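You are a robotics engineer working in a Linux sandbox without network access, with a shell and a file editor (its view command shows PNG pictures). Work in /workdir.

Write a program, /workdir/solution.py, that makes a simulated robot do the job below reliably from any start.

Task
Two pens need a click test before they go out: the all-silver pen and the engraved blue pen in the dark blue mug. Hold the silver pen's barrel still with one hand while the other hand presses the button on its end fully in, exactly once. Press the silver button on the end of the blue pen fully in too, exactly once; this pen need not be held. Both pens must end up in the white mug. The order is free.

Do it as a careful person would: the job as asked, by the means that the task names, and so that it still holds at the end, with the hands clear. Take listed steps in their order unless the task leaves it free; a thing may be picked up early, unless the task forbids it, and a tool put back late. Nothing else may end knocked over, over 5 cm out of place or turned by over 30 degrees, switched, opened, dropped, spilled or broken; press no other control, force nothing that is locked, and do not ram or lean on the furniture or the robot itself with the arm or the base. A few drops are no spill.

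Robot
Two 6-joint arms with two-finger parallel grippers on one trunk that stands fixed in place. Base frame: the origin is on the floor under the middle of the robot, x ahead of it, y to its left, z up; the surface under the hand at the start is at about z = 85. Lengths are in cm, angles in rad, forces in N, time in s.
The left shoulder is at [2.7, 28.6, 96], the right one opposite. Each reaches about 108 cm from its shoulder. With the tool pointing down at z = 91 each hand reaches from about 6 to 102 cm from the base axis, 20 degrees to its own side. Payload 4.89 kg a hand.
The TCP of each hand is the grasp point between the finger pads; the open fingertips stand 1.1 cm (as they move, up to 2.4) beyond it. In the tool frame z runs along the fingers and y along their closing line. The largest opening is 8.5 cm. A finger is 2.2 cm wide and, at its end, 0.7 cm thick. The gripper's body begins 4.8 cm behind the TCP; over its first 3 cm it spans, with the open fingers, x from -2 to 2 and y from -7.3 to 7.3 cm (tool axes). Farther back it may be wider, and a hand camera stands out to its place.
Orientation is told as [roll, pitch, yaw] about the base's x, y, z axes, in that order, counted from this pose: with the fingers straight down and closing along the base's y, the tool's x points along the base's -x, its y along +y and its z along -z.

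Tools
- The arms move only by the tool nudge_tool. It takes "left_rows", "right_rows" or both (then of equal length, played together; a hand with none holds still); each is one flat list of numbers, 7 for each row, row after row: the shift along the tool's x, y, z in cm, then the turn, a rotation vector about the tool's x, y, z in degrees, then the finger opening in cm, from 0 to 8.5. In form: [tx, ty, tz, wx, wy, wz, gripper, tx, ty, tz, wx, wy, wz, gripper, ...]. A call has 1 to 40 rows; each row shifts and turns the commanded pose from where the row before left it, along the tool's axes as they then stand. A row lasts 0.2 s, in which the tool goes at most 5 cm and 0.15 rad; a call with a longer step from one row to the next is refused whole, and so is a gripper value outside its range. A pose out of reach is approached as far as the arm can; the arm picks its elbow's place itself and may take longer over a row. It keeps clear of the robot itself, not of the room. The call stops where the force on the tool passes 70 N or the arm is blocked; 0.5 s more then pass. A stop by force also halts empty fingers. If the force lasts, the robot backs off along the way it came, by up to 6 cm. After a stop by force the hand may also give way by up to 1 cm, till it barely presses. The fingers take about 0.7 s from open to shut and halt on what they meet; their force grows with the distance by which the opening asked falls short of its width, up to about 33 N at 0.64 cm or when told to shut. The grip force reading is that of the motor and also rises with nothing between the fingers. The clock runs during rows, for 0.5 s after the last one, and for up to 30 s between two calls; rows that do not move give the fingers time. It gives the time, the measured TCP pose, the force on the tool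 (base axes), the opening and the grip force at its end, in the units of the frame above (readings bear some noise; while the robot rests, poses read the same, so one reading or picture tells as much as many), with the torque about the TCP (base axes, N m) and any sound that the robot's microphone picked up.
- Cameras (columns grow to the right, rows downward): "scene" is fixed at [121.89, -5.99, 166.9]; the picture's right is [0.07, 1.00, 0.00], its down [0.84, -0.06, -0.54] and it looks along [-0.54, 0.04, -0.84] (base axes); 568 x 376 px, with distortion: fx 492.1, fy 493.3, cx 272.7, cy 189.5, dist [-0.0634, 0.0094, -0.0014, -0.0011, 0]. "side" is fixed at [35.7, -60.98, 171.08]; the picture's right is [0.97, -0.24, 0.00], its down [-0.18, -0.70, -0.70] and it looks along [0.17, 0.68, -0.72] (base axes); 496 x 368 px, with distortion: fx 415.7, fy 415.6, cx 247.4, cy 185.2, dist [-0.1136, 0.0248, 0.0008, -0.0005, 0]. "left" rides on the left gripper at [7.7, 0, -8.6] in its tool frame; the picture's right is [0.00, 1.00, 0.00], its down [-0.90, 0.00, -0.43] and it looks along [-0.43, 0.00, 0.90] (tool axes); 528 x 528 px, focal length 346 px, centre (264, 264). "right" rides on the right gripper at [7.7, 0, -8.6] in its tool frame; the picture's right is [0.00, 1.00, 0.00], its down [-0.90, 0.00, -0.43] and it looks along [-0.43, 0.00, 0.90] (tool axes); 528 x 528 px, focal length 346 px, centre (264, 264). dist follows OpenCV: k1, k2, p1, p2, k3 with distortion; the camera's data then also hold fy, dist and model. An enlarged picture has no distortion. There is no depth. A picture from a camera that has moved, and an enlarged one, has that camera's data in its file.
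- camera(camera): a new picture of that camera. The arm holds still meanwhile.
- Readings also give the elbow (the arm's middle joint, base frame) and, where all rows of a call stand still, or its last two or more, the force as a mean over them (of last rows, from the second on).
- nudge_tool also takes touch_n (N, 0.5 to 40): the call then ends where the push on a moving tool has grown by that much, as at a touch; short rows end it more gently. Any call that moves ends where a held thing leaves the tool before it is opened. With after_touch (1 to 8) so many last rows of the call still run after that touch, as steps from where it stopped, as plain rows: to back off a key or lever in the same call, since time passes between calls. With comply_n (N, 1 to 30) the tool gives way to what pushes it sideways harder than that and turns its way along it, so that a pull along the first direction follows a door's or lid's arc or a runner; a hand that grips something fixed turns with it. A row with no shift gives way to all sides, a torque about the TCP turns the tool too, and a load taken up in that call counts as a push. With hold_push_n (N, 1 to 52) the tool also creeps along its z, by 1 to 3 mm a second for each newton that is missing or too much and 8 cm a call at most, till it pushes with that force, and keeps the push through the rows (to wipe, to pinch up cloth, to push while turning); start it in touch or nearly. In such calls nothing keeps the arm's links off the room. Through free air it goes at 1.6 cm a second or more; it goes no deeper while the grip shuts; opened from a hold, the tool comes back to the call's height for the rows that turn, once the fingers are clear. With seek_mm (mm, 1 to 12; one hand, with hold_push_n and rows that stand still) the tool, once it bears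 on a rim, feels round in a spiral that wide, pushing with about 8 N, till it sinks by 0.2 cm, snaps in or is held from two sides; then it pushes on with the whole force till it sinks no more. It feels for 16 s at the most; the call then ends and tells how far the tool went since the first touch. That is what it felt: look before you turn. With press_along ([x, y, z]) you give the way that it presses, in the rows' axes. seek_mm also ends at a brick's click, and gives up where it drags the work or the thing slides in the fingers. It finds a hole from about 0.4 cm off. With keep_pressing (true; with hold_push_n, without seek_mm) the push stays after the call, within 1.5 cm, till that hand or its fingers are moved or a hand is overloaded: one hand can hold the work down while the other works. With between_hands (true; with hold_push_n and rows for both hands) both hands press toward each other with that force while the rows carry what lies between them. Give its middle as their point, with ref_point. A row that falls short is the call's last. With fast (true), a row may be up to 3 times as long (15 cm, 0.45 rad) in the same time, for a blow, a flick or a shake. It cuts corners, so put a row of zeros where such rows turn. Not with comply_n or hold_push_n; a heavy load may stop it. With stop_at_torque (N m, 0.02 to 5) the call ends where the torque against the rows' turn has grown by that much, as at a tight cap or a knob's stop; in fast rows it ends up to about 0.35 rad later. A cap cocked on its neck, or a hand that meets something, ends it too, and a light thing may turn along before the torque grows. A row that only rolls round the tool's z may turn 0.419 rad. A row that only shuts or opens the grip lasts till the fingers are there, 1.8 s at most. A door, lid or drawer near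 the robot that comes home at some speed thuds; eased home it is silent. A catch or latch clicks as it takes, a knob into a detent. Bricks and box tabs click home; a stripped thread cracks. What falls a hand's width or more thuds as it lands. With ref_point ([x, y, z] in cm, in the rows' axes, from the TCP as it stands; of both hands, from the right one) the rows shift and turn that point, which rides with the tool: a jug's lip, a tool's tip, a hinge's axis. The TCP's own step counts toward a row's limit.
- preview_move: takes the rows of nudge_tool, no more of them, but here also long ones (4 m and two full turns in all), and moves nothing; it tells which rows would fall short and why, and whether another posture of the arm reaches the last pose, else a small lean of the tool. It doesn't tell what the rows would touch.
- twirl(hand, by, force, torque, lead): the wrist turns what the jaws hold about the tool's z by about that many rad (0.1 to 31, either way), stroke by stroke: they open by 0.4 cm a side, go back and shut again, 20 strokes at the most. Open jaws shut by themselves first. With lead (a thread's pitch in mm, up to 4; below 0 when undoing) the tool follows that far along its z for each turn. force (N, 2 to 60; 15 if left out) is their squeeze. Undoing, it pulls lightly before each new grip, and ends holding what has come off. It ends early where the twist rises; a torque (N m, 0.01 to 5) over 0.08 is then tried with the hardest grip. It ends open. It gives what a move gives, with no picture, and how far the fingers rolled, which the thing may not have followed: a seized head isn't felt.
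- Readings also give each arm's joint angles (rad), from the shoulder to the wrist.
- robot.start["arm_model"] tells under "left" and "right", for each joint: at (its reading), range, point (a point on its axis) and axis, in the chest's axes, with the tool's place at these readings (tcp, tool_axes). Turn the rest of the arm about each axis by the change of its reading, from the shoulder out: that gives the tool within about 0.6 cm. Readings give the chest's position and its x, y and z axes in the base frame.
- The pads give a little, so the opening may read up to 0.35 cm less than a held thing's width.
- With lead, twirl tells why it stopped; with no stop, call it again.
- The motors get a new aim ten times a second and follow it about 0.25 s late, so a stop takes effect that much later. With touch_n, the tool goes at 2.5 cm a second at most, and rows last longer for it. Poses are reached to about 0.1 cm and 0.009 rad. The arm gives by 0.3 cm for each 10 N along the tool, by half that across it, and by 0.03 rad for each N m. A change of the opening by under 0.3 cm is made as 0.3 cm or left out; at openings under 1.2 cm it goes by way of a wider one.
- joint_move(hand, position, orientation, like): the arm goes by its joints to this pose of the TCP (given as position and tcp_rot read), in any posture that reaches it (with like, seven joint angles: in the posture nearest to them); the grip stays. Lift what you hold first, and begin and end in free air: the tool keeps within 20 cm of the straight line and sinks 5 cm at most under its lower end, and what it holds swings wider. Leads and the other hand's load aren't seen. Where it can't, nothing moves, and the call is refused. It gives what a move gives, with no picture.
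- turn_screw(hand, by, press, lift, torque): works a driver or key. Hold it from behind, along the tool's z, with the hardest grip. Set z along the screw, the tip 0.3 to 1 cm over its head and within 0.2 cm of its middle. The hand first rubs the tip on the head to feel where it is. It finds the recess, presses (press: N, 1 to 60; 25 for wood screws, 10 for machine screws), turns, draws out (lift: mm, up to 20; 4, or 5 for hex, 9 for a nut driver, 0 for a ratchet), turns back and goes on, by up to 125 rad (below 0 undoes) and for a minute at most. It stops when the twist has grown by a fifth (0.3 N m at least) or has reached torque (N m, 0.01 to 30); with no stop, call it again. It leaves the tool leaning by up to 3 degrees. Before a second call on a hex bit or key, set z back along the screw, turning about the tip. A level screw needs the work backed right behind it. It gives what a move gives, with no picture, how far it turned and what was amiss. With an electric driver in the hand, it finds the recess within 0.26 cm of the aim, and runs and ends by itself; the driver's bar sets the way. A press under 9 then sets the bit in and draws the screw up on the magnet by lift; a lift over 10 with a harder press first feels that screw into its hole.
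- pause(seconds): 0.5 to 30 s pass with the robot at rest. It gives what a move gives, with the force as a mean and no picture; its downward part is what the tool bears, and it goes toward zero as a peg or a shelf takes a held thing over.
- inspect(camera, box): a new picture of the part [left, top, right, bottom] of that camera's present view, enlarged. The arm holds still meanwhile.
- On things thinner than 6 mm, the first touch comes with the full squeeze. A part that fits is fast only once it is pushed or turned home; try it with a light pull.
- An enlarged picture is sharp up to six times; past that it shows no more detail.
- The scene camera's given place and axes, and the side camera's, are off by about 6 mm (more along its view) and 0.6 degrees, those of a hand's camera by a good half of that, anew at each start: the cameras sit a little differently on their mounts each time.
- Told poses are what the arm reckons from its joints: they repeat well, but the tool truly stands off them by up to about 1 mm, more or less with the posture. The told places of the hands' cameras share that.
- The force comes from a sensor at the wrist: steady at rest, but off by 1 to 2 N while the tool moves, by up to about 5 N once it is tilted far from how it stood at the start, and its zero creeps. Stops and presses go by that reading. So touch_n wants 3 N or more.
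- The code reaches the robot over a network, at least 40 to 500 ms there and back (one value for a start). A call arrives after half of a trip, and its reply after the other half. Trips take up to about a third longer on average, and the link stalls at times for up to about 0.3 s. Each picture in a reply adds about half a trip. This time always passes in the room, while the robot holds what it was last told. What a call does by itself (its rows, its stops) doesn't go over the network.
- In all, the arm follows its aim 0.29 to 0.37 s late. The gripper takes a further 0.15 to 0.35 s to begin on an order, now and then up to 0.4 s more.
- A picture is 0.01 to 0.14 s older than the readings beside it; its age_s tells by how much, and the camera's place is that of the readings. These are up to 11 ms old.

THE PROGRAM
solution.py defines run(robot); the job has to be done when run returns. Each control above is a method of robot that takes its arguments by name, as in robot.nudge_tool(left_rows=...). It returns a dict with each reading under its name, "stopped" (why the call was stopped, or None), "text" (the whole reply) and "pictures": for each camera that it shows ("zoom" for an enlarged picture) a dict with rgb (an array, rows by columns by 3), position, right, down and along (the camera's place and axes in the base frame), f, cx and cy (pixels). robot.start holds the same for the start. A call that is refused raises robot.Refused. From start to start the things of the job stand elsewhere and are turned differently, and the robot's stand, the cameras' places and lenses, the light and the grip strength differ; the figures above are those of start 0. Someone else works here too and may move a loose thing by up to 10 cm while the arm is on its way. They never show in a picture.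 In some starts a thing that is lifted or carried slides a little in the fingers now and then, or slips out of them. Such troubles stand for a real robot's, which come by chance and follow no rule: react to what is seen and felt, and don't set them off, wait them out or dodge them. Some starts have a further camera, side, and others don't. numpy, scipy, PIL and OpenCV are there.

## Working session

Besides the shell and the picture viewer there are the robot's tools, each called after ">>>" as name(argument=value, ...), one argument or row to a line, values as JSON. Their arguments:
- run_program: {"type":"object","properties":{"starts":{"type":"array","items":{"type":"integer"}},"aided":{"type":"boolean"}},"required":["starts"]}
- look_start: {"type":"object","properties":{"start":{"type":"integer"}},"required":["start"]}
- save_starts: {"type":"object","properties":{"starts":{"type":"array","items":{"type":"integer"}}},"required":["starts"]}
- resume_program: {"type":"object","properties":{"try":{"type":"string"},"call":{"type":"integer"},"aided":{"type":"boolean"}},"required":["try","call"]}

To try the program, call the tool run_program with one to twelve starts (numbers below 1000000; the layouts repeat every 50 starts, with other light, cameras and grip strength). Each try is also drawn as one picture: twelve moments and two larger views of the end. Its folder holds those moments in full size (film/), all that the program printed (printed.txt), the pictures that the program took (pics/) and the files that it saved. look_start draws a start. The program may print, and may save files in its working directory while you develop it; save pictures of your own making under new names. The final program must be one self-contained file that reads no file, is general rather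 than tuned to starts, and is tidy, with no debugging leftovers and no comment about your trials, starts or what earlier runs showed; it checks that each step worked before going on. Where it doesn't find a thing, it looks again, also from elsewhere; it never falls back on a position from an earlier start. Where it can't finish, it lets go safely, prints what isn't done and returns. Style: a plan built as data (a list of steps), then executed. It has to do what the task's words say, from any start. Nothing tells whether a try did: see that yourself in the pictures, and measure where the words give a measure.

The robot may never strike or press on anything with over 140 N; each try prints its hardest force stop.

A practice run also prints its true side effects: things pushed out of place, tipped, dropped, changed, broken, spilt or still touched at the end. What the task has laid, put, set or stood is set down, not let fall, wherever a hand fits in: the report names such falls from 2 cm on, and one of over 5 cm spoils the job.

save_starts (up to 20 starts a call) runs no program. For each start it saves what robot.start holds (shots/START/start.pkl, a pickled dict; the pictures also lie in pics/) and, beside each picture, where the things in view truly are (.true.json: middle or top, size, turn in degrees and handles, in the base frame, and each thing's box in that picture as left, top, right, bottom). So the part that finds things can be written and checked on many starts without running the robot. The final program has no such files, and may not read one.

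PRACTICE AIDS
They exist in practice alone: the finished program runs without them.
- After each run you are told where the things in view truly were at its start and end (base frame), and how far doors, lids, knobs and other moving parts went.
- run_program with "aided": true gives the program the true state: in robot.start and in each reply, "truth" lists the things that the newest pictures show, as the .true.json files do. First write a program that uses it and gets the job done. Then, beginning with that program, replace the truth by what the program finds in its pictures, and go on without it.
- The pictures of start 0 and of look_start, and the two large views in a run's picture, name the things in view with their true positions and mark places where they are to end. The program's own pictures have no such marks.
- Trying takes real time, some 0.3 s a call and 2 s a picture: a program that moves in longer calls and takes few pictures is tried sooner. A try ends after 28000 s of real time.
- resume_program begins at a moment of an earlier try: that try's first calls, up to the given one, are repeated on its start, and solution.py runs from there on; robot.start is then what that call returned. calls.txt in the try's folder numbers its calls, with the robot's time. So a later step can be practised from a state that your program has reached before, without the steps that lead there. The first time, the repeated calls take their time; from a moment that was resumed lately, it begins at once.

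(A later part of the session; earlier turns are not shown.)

```bash
cd /workdir; sed -n 480,1030p solution.py
```

```text
# ---------------------------------------------------------------- driving the robot

PARKS = {"left": (36, 24, 120), "right": (38, -27, 120)}


class Trouble(Exception):
    """A step did not work out; the plan may try it again."""


class Unreachable(Trouble):
    """No clear pose or path was found, and the arm has not moved."""


class Rig:
    """The robot with its latest readings, moved along paths that keep clear of the room."""

    def __init__(self, robot):
        self.robot = robot
        self.state = robot.start
        self.room = Room()
        self.mount = {hand: MOUNT for hand in OTHER}
        self.opening = {hand: WIDE for hand in OTHER}
        self.held = None    # the pen in the right hand, in that tool's frame
        self.lost = None    # where a pen was when it slipped out
        self.clicks = 0

    def pose(self, hand):
        turn = Rotation.from_euler("xyz", self.state[hand + "_tcp_rot"]).as_matrix()
        return np.array(self.state[hand + "_position"], float), turn @ DOWNWARD

    def joints(self, hand):
        return np.delete(self.state[hand + "_joint angles"], 2)

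    def force(self, hand):
        return np.array(self.state[hand + "_contact_force"], float)

    def width(self, hand):
        return self.state[hand + "_opening"]

    def load(self, hand):
        if hand == "left" or self.held is None:
            return np.zeros((0, 4))
        return np.column_stack([self.held.at(np.linspace(0.3, PEN_LENGTH - 0.3, 9)[:, None]), np.full(9, 0.7)])

    def balls(self, hand, q=None, opening=None, loaded=True):
        tool = hand_balls(self.opening[hand] if opening is None else opening)
        return arm_balls(hand, self.joints(hand) if q is None else q, np.vstack([tool, self.load(hand)[:99 * loaded]]))

    def clearance(self, hand, q, opening=None, close=False, other=None):
        """Least gap of the arm for rows of joint angles, the other arm standing as it does or at other.

        For close work the fingers and their load are left out."""
        centres, radii = self.balls(hand, q, opening, not close)
        if close:
            centres, radii = centres[:, :-4], radii[:-4]
        arm, tool = slice(ARM_BALLS), slice(ARM_BALLS, None)
        others, other_radii = self.balls(OTHER[hand], other)
        wide, other_wide = (sizes + 2.5 * (np.arange(len(sizes)) < ARM_BALLS) for sizes in (radii, other_radii))
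        gaps = [self.room.gaps(centres[:, arm]) - radii[arm], self.room.gaps(centres[:, tool], close) - radii[tool],
                ball_gaps(centres[:, tool], radii[tool], centres[:, :OWN_BALLS], radii[:OWN_BALLS]) + 1.5,
                ball_gaps(centres, wide, others, other_wide)]
        return np.nan_to_num(np.hstack(gaps).min(1), nan=-99)

    def carry_clearance(self, hand, q):
        """Clearance that also keeps a load low, over the bench, and above any mug in front of the cell."""
        gaps, count = self.clearance(hand, q), len(self.load(hand))
        if count:
            x, y, z = np.moveaxis(self.room.local(self.balls(hand, q)[0][:, -count:]), -1, 0)
            limits = [x - FURNITURE[0, 0, 0] + 3, y - FURNITURE[0, 0, 1], 36 - z,
                      np.maximum(z - MUGS["white"].height, x - FURNITURE[1, 0, 0] + 2)]
            gaps = np.minimum(gaps, np.nan_to_num(np.hstack(limits).min(1), nan=-99))
        return gaps

    def send(self, hand, rows, **options):
        """Plays rows; gives the reason where the robot stopped early."""
        for first in range(0, len(rows), 40):
            flat = [float(v) for row in rows[first:first + 40] for v in row]
            self.state = self.robot.nudge_tool(**{hand + "_rows": flat}, **options)
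            self.clicks += sum(line.count("click") for line in self.state["text"].splitlines()
                               if line.startswith("heard"))
            if self.held is not None and self.width("right") < 0.3:
                self.lost, self.held = self.held.moved(*self.pose("right")), None
                raise Trouble("the pen has slipped out of the fingers")
            if self.state["stopped"]:
                return self.state["stopped"]
        return None

    def follow(self, hand, places, axes, **options):
        """Moves through these poses; gives the reason where the robot stopped early."""
        stopped = self.send(hand, rows_through(places, axes, self.opening[hand]), **options)
        if not stopped and apart(self.pose(hand)[0], places[-1]) > 1:
            raise Trouble(f"the {hand} hand has fallen short of its goal")
        return stopped

    def grip(self, hand, opening):
        if opening != self.opening[hand]:
            self.opening[hand] = opening
            self.send(hand, [[0] * 6 + [opening]] * 2)

    def line(self, hand, place, axes=None, step=1.5, **options):
        """Straight move in steps of at most step cm; gives the reason where it stopped early."""
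        start, start_axes = self.pose(hand)
        turn = Rotation.from_matrix(start_axes.T @ (start_axes if axes is None else axes)).as_rotvec()
        count = int(max(np.linalg.norm(place - start) / step, np.linalg.norm(turn) / 0.07)) + 1
        t = np.linspace(0, 1, count + 1)[:, None]
        return self.follow(hand, start + t * (place - start), start_axes @ Rotation.from_rotvec(t * turn).as_matrix(),
                           **options)

    def glide(self, hand, place, axes=None, step=1.5, **options):
        """Straight move that has to arrive."""
        stopped = self.line(hand, place, axes, step, **options)
        if stopped:
            raise Trouble(stopped)

    def step(self, hand, shift):
        """A small shift followed by a short rest, so that the force is read standing still."""
        opening = self.opening[hand]
        stopped = self.send(hand, [[*shift @ self.pose(hand)[1], 0, 0, 0, opening]] + [[0] * 6 + [opening]] * 3)
        if stopped:
            raise Trouble(stopped)

    @contextmanager
    def returning(self, hand):
        """Takes the hand back to where it stands now, if what is done meanwhile goes wrong."""
        place, axes = self.pose(hand)
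        try:
            yield
        except Trouble:
            self.line(hand, place, axes)
            raise

    def route(self, hand, goal, margin):
        """Corners of a clear path that, if it can, also stays above mugs that someone may have moved."""
        ends = np.array([self.joints(hand), goal])
        places, axes = forward(hand, ends)
        shifts = grid((0, -6, -12, -20, -30), (0,), (0, 5, 10))[1:]
        hints = inverse(hand, (places[:, None] + shifts).reshape(-1, 3), np.repeat(axes, len(shifts), axis=0))

        def lowest(q):
            centres, radii = self.balls(hand, q)
            return (centres[..., 2] - radii).min(1)

        for gap, floor in ((margin, min(BENCH + 13, lowest(ends).min() - 1)), (margin / 2, 0)):
            corners = find_route(lambda q: np.minimum(self.carry_clearance(hand, q), lowest(q) - floor + gap),
                                 *ends, gap, hints[np.isfinite(hints[:, 0])])
            if corners is not None:
                return corners
        raise Unreachable(f"no clear way for the {hand} arm")

    def travel(self, hand, goal):
        """Goes to these joint angles by a path that keeps clear."""
        if joint_distance(goal, self.joints(hand)) < 0.02:
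            return
        corners = self.route(hand, goal, 2.0)
        for a, b in zip(corners, corners[1:]):
            rows = rows_through(*forward(hand, np.linspace(a, b, 21)), 0)
            size = max(np.linalg.norm(rows[:, :3], axis=1).max() / 4, np.linalg.norm(rows[:, 3:6], axis=1).max() / 7)
            t = np.linspace(0, 1, int(size * 20 * 1.3) + 3)[:, None]
            places, axes = forward(hand, a + (b - a) * (t - 0.3 * np.sin(2 * np.pi * t) / (2 * np.pi)))
            places[0], axes[0] = self.pose(hand)
            stopped = self.follow(hand, places, axes)
            if stopped:
                raise Trouble(stopped)

    def choose(self, hand, places, axes, costs=0.0, margin=2.0):
        """Index and joint angles of the best clear pose; low costs, short ways and wide gaps count as good."""
        q = inverse(hand, places, axes)
        strain = np.clip(1 - 10 * np.minimum(q - JOINT_LOW, JOINT_HIGH - q), 0, 1).sum(1)
        costs = np.nan_to_num(costs + strain + 0.2 * joint_distance(q, self.joints(hand)), nan=np.inf, posinf=np.inf)
        order = np.argsort(costs)[:np.isfinite(costs).sum()]
        for some in np.array_split(order, len(order) // 400 + 1) if len(order) else ():
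            gaps = self.carry_clearance(hand, q[some])
            if gaps.max() > margin:
                best = some[np.argmin(np.where(gaps > margin, costs[some] - 0.2 * np.minimum(gaps, 4), np.inf))]
                return best, q[best]
        raise Unreachable(f"no clear pose for the {hand} arm")

    def reach(self, hand, places, axes, costs=0.0, margin=2.0):
        """Travels to the best of these poses and gives its index."""
        best, q = self.choose(hand, places, axes, costs, margin)
        self.travel(hand, q)
        return best

    def workable(self, hand, places, axes, opening, margin=1.0, other=None):
        """A cost for each pose of close work: 0 where the arm reaches it and keeps clear, else infinite."""
        q = inverse(hand, places, axes)
        costs = np.full(len(q), np.inf)
        reached = np.flatnonzero(np.isfinite(q[:, 0]))
        for some in np.array_split(reached, len(reached) // 400 + 1) if len(reached) else ():
            gaps = self.clearance(hand, q[some], opening, True, None if other is None else other[some])
            costs[some] = np.where(gaps > margin, 0, np.inf)
        return costs

    def park(self, hand):
        shifts = grid(*[(0, -5, 5, 10)] * 3)
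        self.reach(hand, PARKS[hand] + shifts, np.tile(DOWNWARD, (len(shifts), 1, 1)), np.abs(shifts).sum(1))

    def frame(self, hand, target, span):
        """The part of the hand camera's picture that shows span cm round a target."""
        place, axes = self.pose(hand)
        whole = self.robot.start["pictures"][hand]
        size = np.array(whole["rgb"].shape[1::-1])
        x, y, z = ((target - place) @ axes - self.mount[hand]) @ aim(GAZE, (1, 0, 0))
        half = int(np.clip(whole["f"] * span / max(z, 1), 50, size.min() / 2))
        middle = np.clip(np.array([y, -x]) * whole["f"] / max(z, 1) + size / 2, half, size - half).astype(int)
        return [int(v) for v in (*(middle - half), *(middle + half))]

    def view(self, hand, box=None, picture=None):
        """A picture of the hand's camera: the given one, a new one, or a new one of this part, enlarged."""
        if box is not None:
            picture = self.robot.inspect(camera=hand, box=box)["pictures"]["zoom"]
        elif picture is None:
            picture = self.robot.camera(camera=hand)["pictures"][hand]
        place, axes = self.pose(hand)
        centres, radii = zip(*(arm_balls(side, self.joints(side), snug_balls(self.width(side))) for side in OTHER))
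        return View(picture, place + axes @ self.mount[hand], (np.hstack(centres)[0], np.hstack(radii)))

    def close_up(self, hand, target, span):
        return self.view(hand, self.frame(hand, target, span))

    def face(self, hand, target, distance, turn, dip, worst=np.inf):
        """Points the hand's camera at the target from about this distance, gazing about along (turn, dip).

        A pose costs 1 for each 10 degrees off that gaze, more if it is farther or hindered; worst limits that."""
        self.grip(hand, WIDE)
        scales, turns, dips, rolls = grid((1, 1.2, 1.5, 1.9), (0, -10, 10, -20, 20, -35, 35, -55, 55, -80, 80),
                                          np.arange(-20, 31, 10), np.arange(0, 360, 30)).T
        gazes = heading(turn + turns, dip + dips)
        axes = rolled(aim(gazes, heading(turn + turns, dip + dips - 90)), rolls) @ aim(GAZE, (1, 0, 0)).T
        eyes = target - distance * scales[:, None] * gazes
        sight = np.linspace(target - 7 * gazes, eyes, 10, axis=1)
        gaps = np.minimum(self.room.gaps(sight, True), ball_gaps(sight, np.zeros(10), *self.balls(OTHER[hand])))
        costs = 4 * (scales - 1) + np.degrees(np.arccos(np.clip(gazes @ heading(turn, dip), -1, 1))) / 10
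        costs += 10 * (gaps.min(1) < 1) + np.abs(turns) / 100
        self.reach(hand, eyes - axes @ self.mount[hand], axes, np.where(costs < worst, costs, np.inf), 2.5)


# ---------------------------------------------------------------- finding things

# Edges of the pen fixture, its rests, the tooling block and the sill, in the room's own frame.
LANDMARKS = ([((x, -23.7, 0.7), (x, -6.4, 0.7)) for x in (-7.25, 0.55)]
             + [((-7.25, y, 0.7), (0.55, y, 0.7)) for y in (-23.7, -6.4)] * 2
             + [((-4.6, y, 1), (-2, y, 1)) for y in (-18.5, -17.1, -12.8, -11.4)] * 2
             + [((17.6, -24, 0), (17.6, 1.5, 0))] + [((18, y, 2.4), (30, y, 2.4)) for y in (-24, 1.5)]
             + [((x, -35, 2), (x, 0, 2)) for x in (-17.5, -14.8)])
# A pen's outline as (distance from the button's end, radius, weight): along its sides, and round its steps.
PEN_SIDES = np.array([(s, 0.24, 1.5) for s in (0.15, 0.4, 0.65, 0.9)]
                     + [(s, PEN_RADIUS, 1) for s in (1.3, 1.6, *np.arange(2, 12, 0.8))]
                     + [(12.5, 0.28, 1.5), (12.9, 0.22, 1.5), (13.3, 0.16, 1.5), (13.6, 0.11, 1)]
                     + [(s, radius, -2.5) for s in (-0.5, 14.3) for radius in (0.2, PEN_RADIUS)])
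PEN_STEPS = np.array([(0, 0.24, 2.5), (0, -0.24, 2.5), (1.1, 0.45, 1.5), (1.38, 0.45, 1.5), (12.25, 0.33, 2.5),
                      (PEN_LENGTH, 0.05, 1)])

# A lying pen from above as (distance from the button's end, offset sideways, weights of contrast, darkness, glint).
CONE = 12.8
STREAK = np.array([(s, side, 1 / 40, 0, 0) for s in np.arange(1.5, 12.5, 0.55) for side in (-0.25, 0.25)]
                  + [(s, side, -1 / 30, 0, 0) for s in np.arange(0.5, 14, 1.0) for side in (-1.4, 1.4)]
                  + [(s, side, 0.015, 0, 0.07) for s in (0.15, 0.5, 0.85) for side in (-0.13, 0.13)]
                  + [(s, side, 0, 0, -0.08) for s in (0.3, 0.7) for side in (-0.55, 0.55)]
                  + [(s, 0, 0.04, 0.12, 0.05) for s in (12.5, 12.85, 13.2)]
                  + [(s, 0, -0.12, -0.08, 0) for s in (14.4, 15.0)] + [(s, 0, -0.06, 0, -0.1) for s in (-0.4, -1.2)])
# A pen's silhouette as (distance from the button's end, offset sideways, weight).
SILHOUETTE = np.array([(s, side, 0.025) for s in np.arange(1.3, 12, 0.55) for side in (-0.27, 0.27)]
                      + [(s, side, -0.04) for s in np.arange(1.3, 12, 1.1) for side in (-0.85, 0.85)]
                      + [(s, 0, 0.08) for s in (0.2, 0.5, 0.8, 12.5, 12.9, 13.3)]
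                      + [(s, side, -0.06) for s in (0.5, 13) for side in (-0.55, 0.55)]
                      + [(s, 0, -0.15) for s in (-0.35, 14.05)])
# The silver pen's clip and the blue pen's dots as (from, to, half width, contrast lengthwise 0 or crosswise 1).
MARKS = {"silver": (1.8, 5.6, 0.8, 1), "blue": (9.4, 11.4, 0.35, 0)}
# The least ratings at which a fit counts as found.
CELL_RATING, STANDING_RATING, LYING_RATING, HELD_RATING = 0.22, 0.29, 0.95, 0.33


def find_cell(view):
    """Origin and axes of the room from its red lamp and the edges round it, or None."""
    red, green, blue = np.moveaxis(cv2.GaussianBlur(view.rgb, (0, 0), 0.8), -1, 0)
    labels, count = ndimage.label((red > 130) & (red > 1.6 * green) & (red > 1.5 * blue))
    points, tangents = segments(LANDMARKS, 1.2)
    found = []

    def score(trials, slack):
        back = rolled(np.eye(3), -np.degrees(trials[:, 2]))
        origins = np.column_stack([trials[:, :2], np.full(len(trials), BENCH)])
        return match([view], lambda _: (points @ back + origins[:, None], tangents @ back, 1.0, True), slack)

    for label in range(1, count + 1):
        pixels = np.argwhere(labels == label)[:, ::-1] + 0.5
        lamp = view.on_level(pixels.mean(0), BENCH + LAMP_HEIGHT)
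        if 0.25 < len(pixels) * (np.linalg.norm(lamp - view.position) / view.f) ** 2 < 8 and 60 < lamp[0] < 110:
            trials = [*lamp[:2], 0] + grid(*[np.arange(-1.5, 1.6, 0.3)] * 2, np.arange(-0.3, 0.31, 0.015))
            found += best_of(score, trials, [0.3, 0.3, 0.015], 0.25, 0.15, 2)
    guess, rating = max(found, key=lambda pair: pair[1], default=(None, 0))
    return None if rating < CELL_RATING else (np.array([*guess[:2], BENCH]), rolled(np.eye(3), np.degrees(guess[2])))


def mug_outline(name, spots):
    outer, inner, height, base, _ = MUGS[name]
    turns = np.arange(0, 2 * np.pi, np.pi / 10)
    out, around = (np.column_stack([np.cos(turns + t), np.sin(turns + t), 0 * turns]) for t in (0, np.pi / 2))
    rims = np.vstack([outer * out, inner * out]) + height * UP
    share = np.linspace(0.15, 0.9, 5)[:, None]
    radii, taper = base + (outer - base) * share, (outer - base) / height
    feet = np.column_stack([spots, np.full(len(spots), BENCH)])[:, None]

    def outline(view):
        to_eye = (view.position - feet) * [1, 1, 0]
        near = np.minimum((base + taper * (view.position[2] - BENCH)) / np.linalg.norm(to_eye, axis=-1)[..., None], 1)
        front, side = near * unit(to_eye), np.sqrt(1 - near ** 2) * np.cross(UP, unit(to_eye))
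        walls = [feet + radii * (front + s * side) + share * height * UP for s in (-1, 1)]
        return np.hstack([feet + rims, *walls]), np.vstack([around, around, [UP] * 10]), 1.0, True

    return outline


def find_mug(view, name, spots, least):
    """The foot of the named mug, looked for at these spots (x, y), or None."""
    height = MUGS[name].height
    spots = spots[view.shows(np.column_stack([spots, np.full(len(spots), BENCH + height)]))]
    if not len(spots):
        return None
    for spot, rating in best_of(lambda trials, slack: match([view], mug_outline(name, trials), slack),
                                spots, [0.4, 0.4], 0.3, 0.07, 4):
        points = mug_outline(name, spot[None])(view)[0][0]
        rim = (points[:20] + points[20:40]) / 2
        colour = np.median(view.colour(rim[view.shows(rim)]), axis=0) if view.shows(rim).any() else np.zeros(3)
        pale = colour[:2].mean() > 0.9 * np.median(view.rgb) and colour[2] < 1.35 * colour[0]
        if rating > least and pale == (name == "white"):
            return np.array([*spot, BENCH])
    return None


def refine_mug(views, name, foot):
    spots = foot[:2] + grid(*[np.arange(-0.9, 1, 0.1)] * 2)
    spot, rating = best_of(lambda trials, slack: match(views, mug_outline(name, trials), slack),
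                           spots, [0.06, 0.06], 0.07, 0.05, 3)[0]
    return np.array([*spot, BENCH])


def past_mugs(points, eye, mugs):
    """Which points the eye can see past the walls of these mugs."""
    ray, clear = eye - points, True
    for name, foot in mugs.items():
        inner, height = MUGS[name][1:3]
        out = points[..., :2] - foot[:2]
        a, b, c = (ray[..., :2] ** 2).sum(-1), (out * ray[..., :2]).sum(-1), (out ** 2).sum(-1) - inner ** 2
        t = (-b - np.sign(c) * np.sqrt(np.maximum(b * b - a * c, 0))) / a
        clear = clear & ((b * b < a * c) | (t < 0) | (points[..., 2] + t * ray[..., 2] > BENCH + height))
    return clear


def pen_outline(ends, ways, mugs, length=PEN_LENGTH):
    """Outline of the first length cm of pens, given by their buttons' ends and their ways toward the tip."""
    sides, steps = (np.repeat(table[table[:, 0] < length], 2, axis=0) for table in (PEN_SIDES, PEN_STEPS))
    s, radius, weights = np.vstack([sides, steps]).T[..., None]
    bearing = np.concatenate([np.resize([-np.pi / 2, np.pi / 2], len(sides)), np.resize([-0.4, 0.4], len(steps))])
    cos, sin, lengthwise = np.cos(bearing)[:, None], np.sin(bearing)[:, None], np.arange(len(s))[:, None] < len(sides)
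    ends, ways = ends[:, None], ways[:, None]

    def outline(view):
        side = unit(np.cross(ways, view.position - ends))
        front = np.cross(side, ways)
        points = ends + s * ways + radius * (cos * front + sin * side)
        tangents = np.where(lengthwise, ways, cos * side - sin * front)
        return points, tangents, weights[:, 0], past_mugs(points, view.position, mugs)

    return outline


def pen_kind(views, pen, mugs):
    """Tells the two pens apart by the barrel's colour."""
    colours = []
    for view in views:
        side = unit(np.cross(pen.way, view.position - pen.end))
        along, across = grid(np.linspace(1.6, 11.5, 30), (-0.3, -0.15, 0, 0.15, 0.3)).T[..., None]
        points = pen.at(along) + across * side
        colours += list(view.colour(points)[view.shows(points) & past_mugs(points, view.position, mugs)] + 6)
    if len(colours) < 15:
        return None
    red, _, blue = np.transpose(colours)
    return "blue" if np.percentile(blue / red, 60) > 1.45 else "silver"


def refine_pen(views, pen, mugs, shift, tilt, doubt=lambda ends, ways: 0.0):
    """Fits a pen to the views, from a guess that is good to about shift cm and tilt rad. Gives pen and rating."""
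    sides = aim(pen.way, np.roll(pen.way, 1) + 0.01).T[:2]
    length = 8 if pen.mug else PEN_LENGTH

    def poses(trials):
        ways = unit(pen.way + trials[:, 3:] @ sides)
        return pen.at(2) + trials[:, :3] - 2 * ways, ways

    def score(trials, slack):
        return match(views, pen_outline(*poses(trials), mugs, length), slack) - doubt(*poses(trials))

    guess, rating = climb(score, np.zeros(5), [shift] * 3 + [tilt] * 2, 0.15, 0.035)
    ends, ways = poses(guess[None])
    return Pen(ends[0], ways[0], pen.mug), rating


def leaning(name, foot):
    """Doubt about pens that don't stand on this mug's bottom and lean on its rim."""
    inner, height = MUGS[name][1:3]

    def doubt(ends, ways):
        tips = ends + PEN_LENGTH * ways - foot
        rims = tips + ways * (height - tips[:, 2:]) / ways[:, 2:]
        return (0.2 * (tips[:, 2] - MUGS[name].bottom) ** 2 + 0.1 * (np.hypot(*rims.T[:2]) - inner + 0.56) ** 2
                + 0.1 * np.maximum(np.hypot(*tips.T[:2]) - inner, 0) ** 2)

    return doubt


def fit_standing(views, name, mugs):
    """The pen that shows best in the named mug, and its rating."""
    inner, height = MUGS[name][1:3]

    def poses(trials):
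        tips = mugs[name] + np.column_stack([trials[:, :2], np.full(len(trials), MUGS[name].bottom)])
        rims = mugs[name] + height * UP + (inner - 0.56 + trials[:, 3:]) * np.column_stack(
            [np.cos(trials[:, 2]), np.sin(trials[:, 2]), np.zeros(len(trials))])
        return tips + PEN_LENGTH * unit(rims - tips), unit(tips - rims)

    def score(trials, slack):
        return (match(views, pen_outline(*poses(trials), mugs, 8), slack)
                - np.maximum(np.hypot(*trials.T[:2]) - inner, 0) - 0.1 * trials[:, 3] ** 2)

    trials = grid(*[np.arange(-3.3, 3.4, 0.6)] * 2, np.arange(0, 2 * np.pi, 0.05), (-0.35, 0, 0.35))
    fits = []
    for guess, _ in best_of(score, trials[np.hypot(*trials.T[:2]) < inner], [0.5, 0.5, 0.05, 0.15], 0.17, 0.1, 7):
        ends, ways = poses(guess[None])
        fits.append(refine_pen(views, Pen(ends[0], ways[0], name), mugs, 0.2, 0.04, leaning(name, mugs[name])))
    return max(fits, key=lambda pair: pair[1])


def find_standing(views, kinds, name, mugs):
    """The pens of these kinds that stand in the named mug, by kind."""
    pens = {}
    for _ in range(2):
        pen, rating = fit_standing(views, name, mugs)
        if rating < STANDING_RATING:
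            break
        pens.setdefault(pen_kind(views, pen, mugs), pen)
        if set(kinds) <= set(pens):
            break
        views = [view.without(pen) for view in views]
    return {kind: pens[kind] for kind in kinds if kind in pens}


def mark_contrast(view, pen, kind):
    """How much more contrast the barrel shows where its telltale mark should be than at the mirrored place."""
    first, last, half_width, direction = MARKS[kind]
    side = unit(np.cross(pen.way, view.position - pen.end))
    along, across = np.linspace(first, last, 20)[:, None, None], np.linspace(-half_width, half_width, 25)[:, None]
    here, mirrored = (np.abs(np.diff(np.log(view.colour(pen.at(s) + across * side).mean(-1) + 20), axis=direction))
                      for s in (along, PEN_LENGTH - along))
    return np.log((here.mean() + 1e-3) / (mirrored.mean() + 1e-3))


def overlay(view, layers, table, ends, ways, lenience=0.0):
    """Weighted sum, per pen, of picture layers at the table's spots (along, sideways, a weight for each layer)."""
    sides = unit(np.cross(ways, view.position - ends))
    points = ends[:, None] + table[:, :1] * ways[:, None] + table[:, 1:2] * sides[:, None]
    values = view.sample(layers, view.project(points)).reshape(len(ends), len(table), -1)
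    shown, weights = view.shows(points), np.maximum(table[:, 2], 0)
    share = shown @ weights / weights.sum()
    return (values * table[:, 2:] * shown[..., None]).sum((1, 2)) / (1 - lenience * (1 - share))


def streak_picture(view, distance):
    """Per pixel, how much things of a pen's width differ from their ground, are darker than it, and glint."""
    scale = view.f / distance
    image = 95 * np.log(cv2.GaussianBlur(view.rgb, (0, 0), 0.04 * scale) / 20 + 1)
    odd = image - cv2.medianBlur(image.astype(np.uint8), 2 * int(1.5 * scale) + 1) - 0.5
    fine = image - cv2.GaussianBlur(image, (0, 0), 0.15 * scale)
    busy, dark, glint = (cv2.GaussianBlur(layer.mean(2), (0, 0), 0.12 * scale)
                         for layer in (np.abs(odd), -odd, np.abs(fine)))
    usual = 3 * np.median(busy)
    return np.dstack([busy / (busy + usual) - 0.25, dark / (np.abs(dark) + 4 * usual), glint / (glint + 10)])


def find_lying(view, kind, room, middle, radius):
    """The pen of this kind that lies within radius cm of the middle, or None."""
    streaks = streak_picture(view, np.linalg.norm(middle - view.position))

    def poses(trials):
        ways = np.column_stack([np.cos(trials[:, 2]), np.sin(trials[:, 2]), np.zeros(len(trials))])
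        levels = room.ground(trials[:, :2] - 6 * ways[:, :2]) + PEN_RADIUS
        return np.column_stack([trials[:, :2], levels]) - CONE * ways, ways

    def streak(trials):
        ends, ways = poses(trials)
        crowded = np.clip(2 - box_gaps(room.local(ends + 6 * ways), FURNITURE[1:]), 0, 1)
        return overlay(view, streaks, STREAK, ends, ways) - 0.25 * crowded

    def score(trials, slack):
        return streak(trials) + match([view], pen_outline(*poses(trials), room.mugs), slack)

    spots = middle[:2] + grid(*[np.arange(-radius - 6, radius + 6, 0.3)] * 2)
    spots = np.column_stack([spots, room.ground(spots) + PEN_RADIUS])
    spots = spots[(view.sample(streaks, view.project(spots))[:, 0] > 0.25) & view.shows(spots)]
    spots, turns = spots[room.gaps(spots, True, 0) > -0.5, :2], np.arange(0, 2 * np.pi, 0.05)
    trials = np.column_stack([np.repeat(spots, len(turns), axis=0), np.tile(turns, len(spots))])
    ends, ways = poses(trials)
    trials = trials[np.linalg.norm(ends + 7 * ways - middle, axis=1) < radius]
    if not len(trials):
        return None
    guesses = np.array([guess for guess, _ in best_of(lambda rows, _: streak(rows), trials, [0.25, 0.25, 0.03], 0, 0, 7)])
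    ends, ways = poses(guesses)
    flipped = np.column_stack([(ends + (PEN_LENGTH - CONE) * ways)[:, :2], guesses[:, 2] + np.pi])
    found = []
    for guess in np.vstack([guesses, flipped]):
        guess, rating = climb(score, guess, [0.15, 0.15, 0.012], 0.1, 0.04)
        pen = Pen(*(rows[0] for rows in poses(guess[None])), None)
        free = room.gaps(pen.at(np.arange(1, 13)[:, None]), True, 0).min() > -0.9
        rating += (0.3 if kind == "blue" else 0.15) * np.clip(mark_contrast(view, pen, kind), -1, 1)
        if rating > LYING_RATING and free and pen_kind([view], pen, room.mugs) == kind:
            found.append((rating, pen))
    return max(found, key=lambda pair: pair[0], default=(0, None))[1]


def find_held(views, pen, pinch, axes):
    """Fits a held pen that may have slid, or swung about the tool's closing line at the pinch, from the given pose."""
    (back, aside, offset, own), closing = views, axes[:, 1]
    pair = [back.changes(aside, 0), back.changes(aside, offset)]
    change = cv2.GaussianBlur(np.log(pair[0].rgb / 120 + 1 / 6), (0, 0), 1.2)
    change = cv2.medianBlur(np.abs(change - np.median(change, axis=(0, 1))).mean(2), 5)
    change = change / (change + 0.015 + 2 * np.median(change))
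    swing = np.cross(closing, pen.way)

    def poses(trials):
        ways = pen.way * np.cos(trials[:, 2:]) + swing * np.sin(trials[:, 2:])
        return pinch + trials[:, 1:2] * swing + (trials[:, :1] - (pinch - pen.end) @ pen.way) * ways, ways

    def silhouette(ends, ways):
        return sum(overlay(view, change, SILHOUETTE, ends, ways, 0.85) for view in pair) / 2

    def doubt(ends, ways):
        askew = 0.3 * ((ends - pinch) @ closing) ** 2 + 10 * (ways @ closing) ** 2
        return askew + (ways @ axes[:, 2] < -0.75) - 0.5 * silhouette(ends, ways)

    trials = grid(np.arange(-4, 4.1, 0.25), np.arange(-1.5, 1.6, 0.25), np.arange(-1.5, 1.51, 0.03))
    trials = trials[poses(trials)[1] @ axes[:, 2] > -0.7]
    guesses, fits = [np.zeros(3)], []
    for limits, count in (((2, 1.5, 0.6), 2), (9, 3)):
        guesses += [guess for guess, _ in best_of(lambda trials, _: silhouette(*poses(trials)),
                                                  trials[(abs(trials) < limits).all(1)], [0.2, 0.2, 0.03], 0, 0, count)]
    for guess in guesses:
        ends, ways = poses(guess + grid(np.arange(-2, 2.1, 0.1), (-0.2, 0, 0.2), [0]))
        best = np.argmax(match([*pair, own], pen_outline(ends, ways, {}), 0.1) - doubt(ends, ways))
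```

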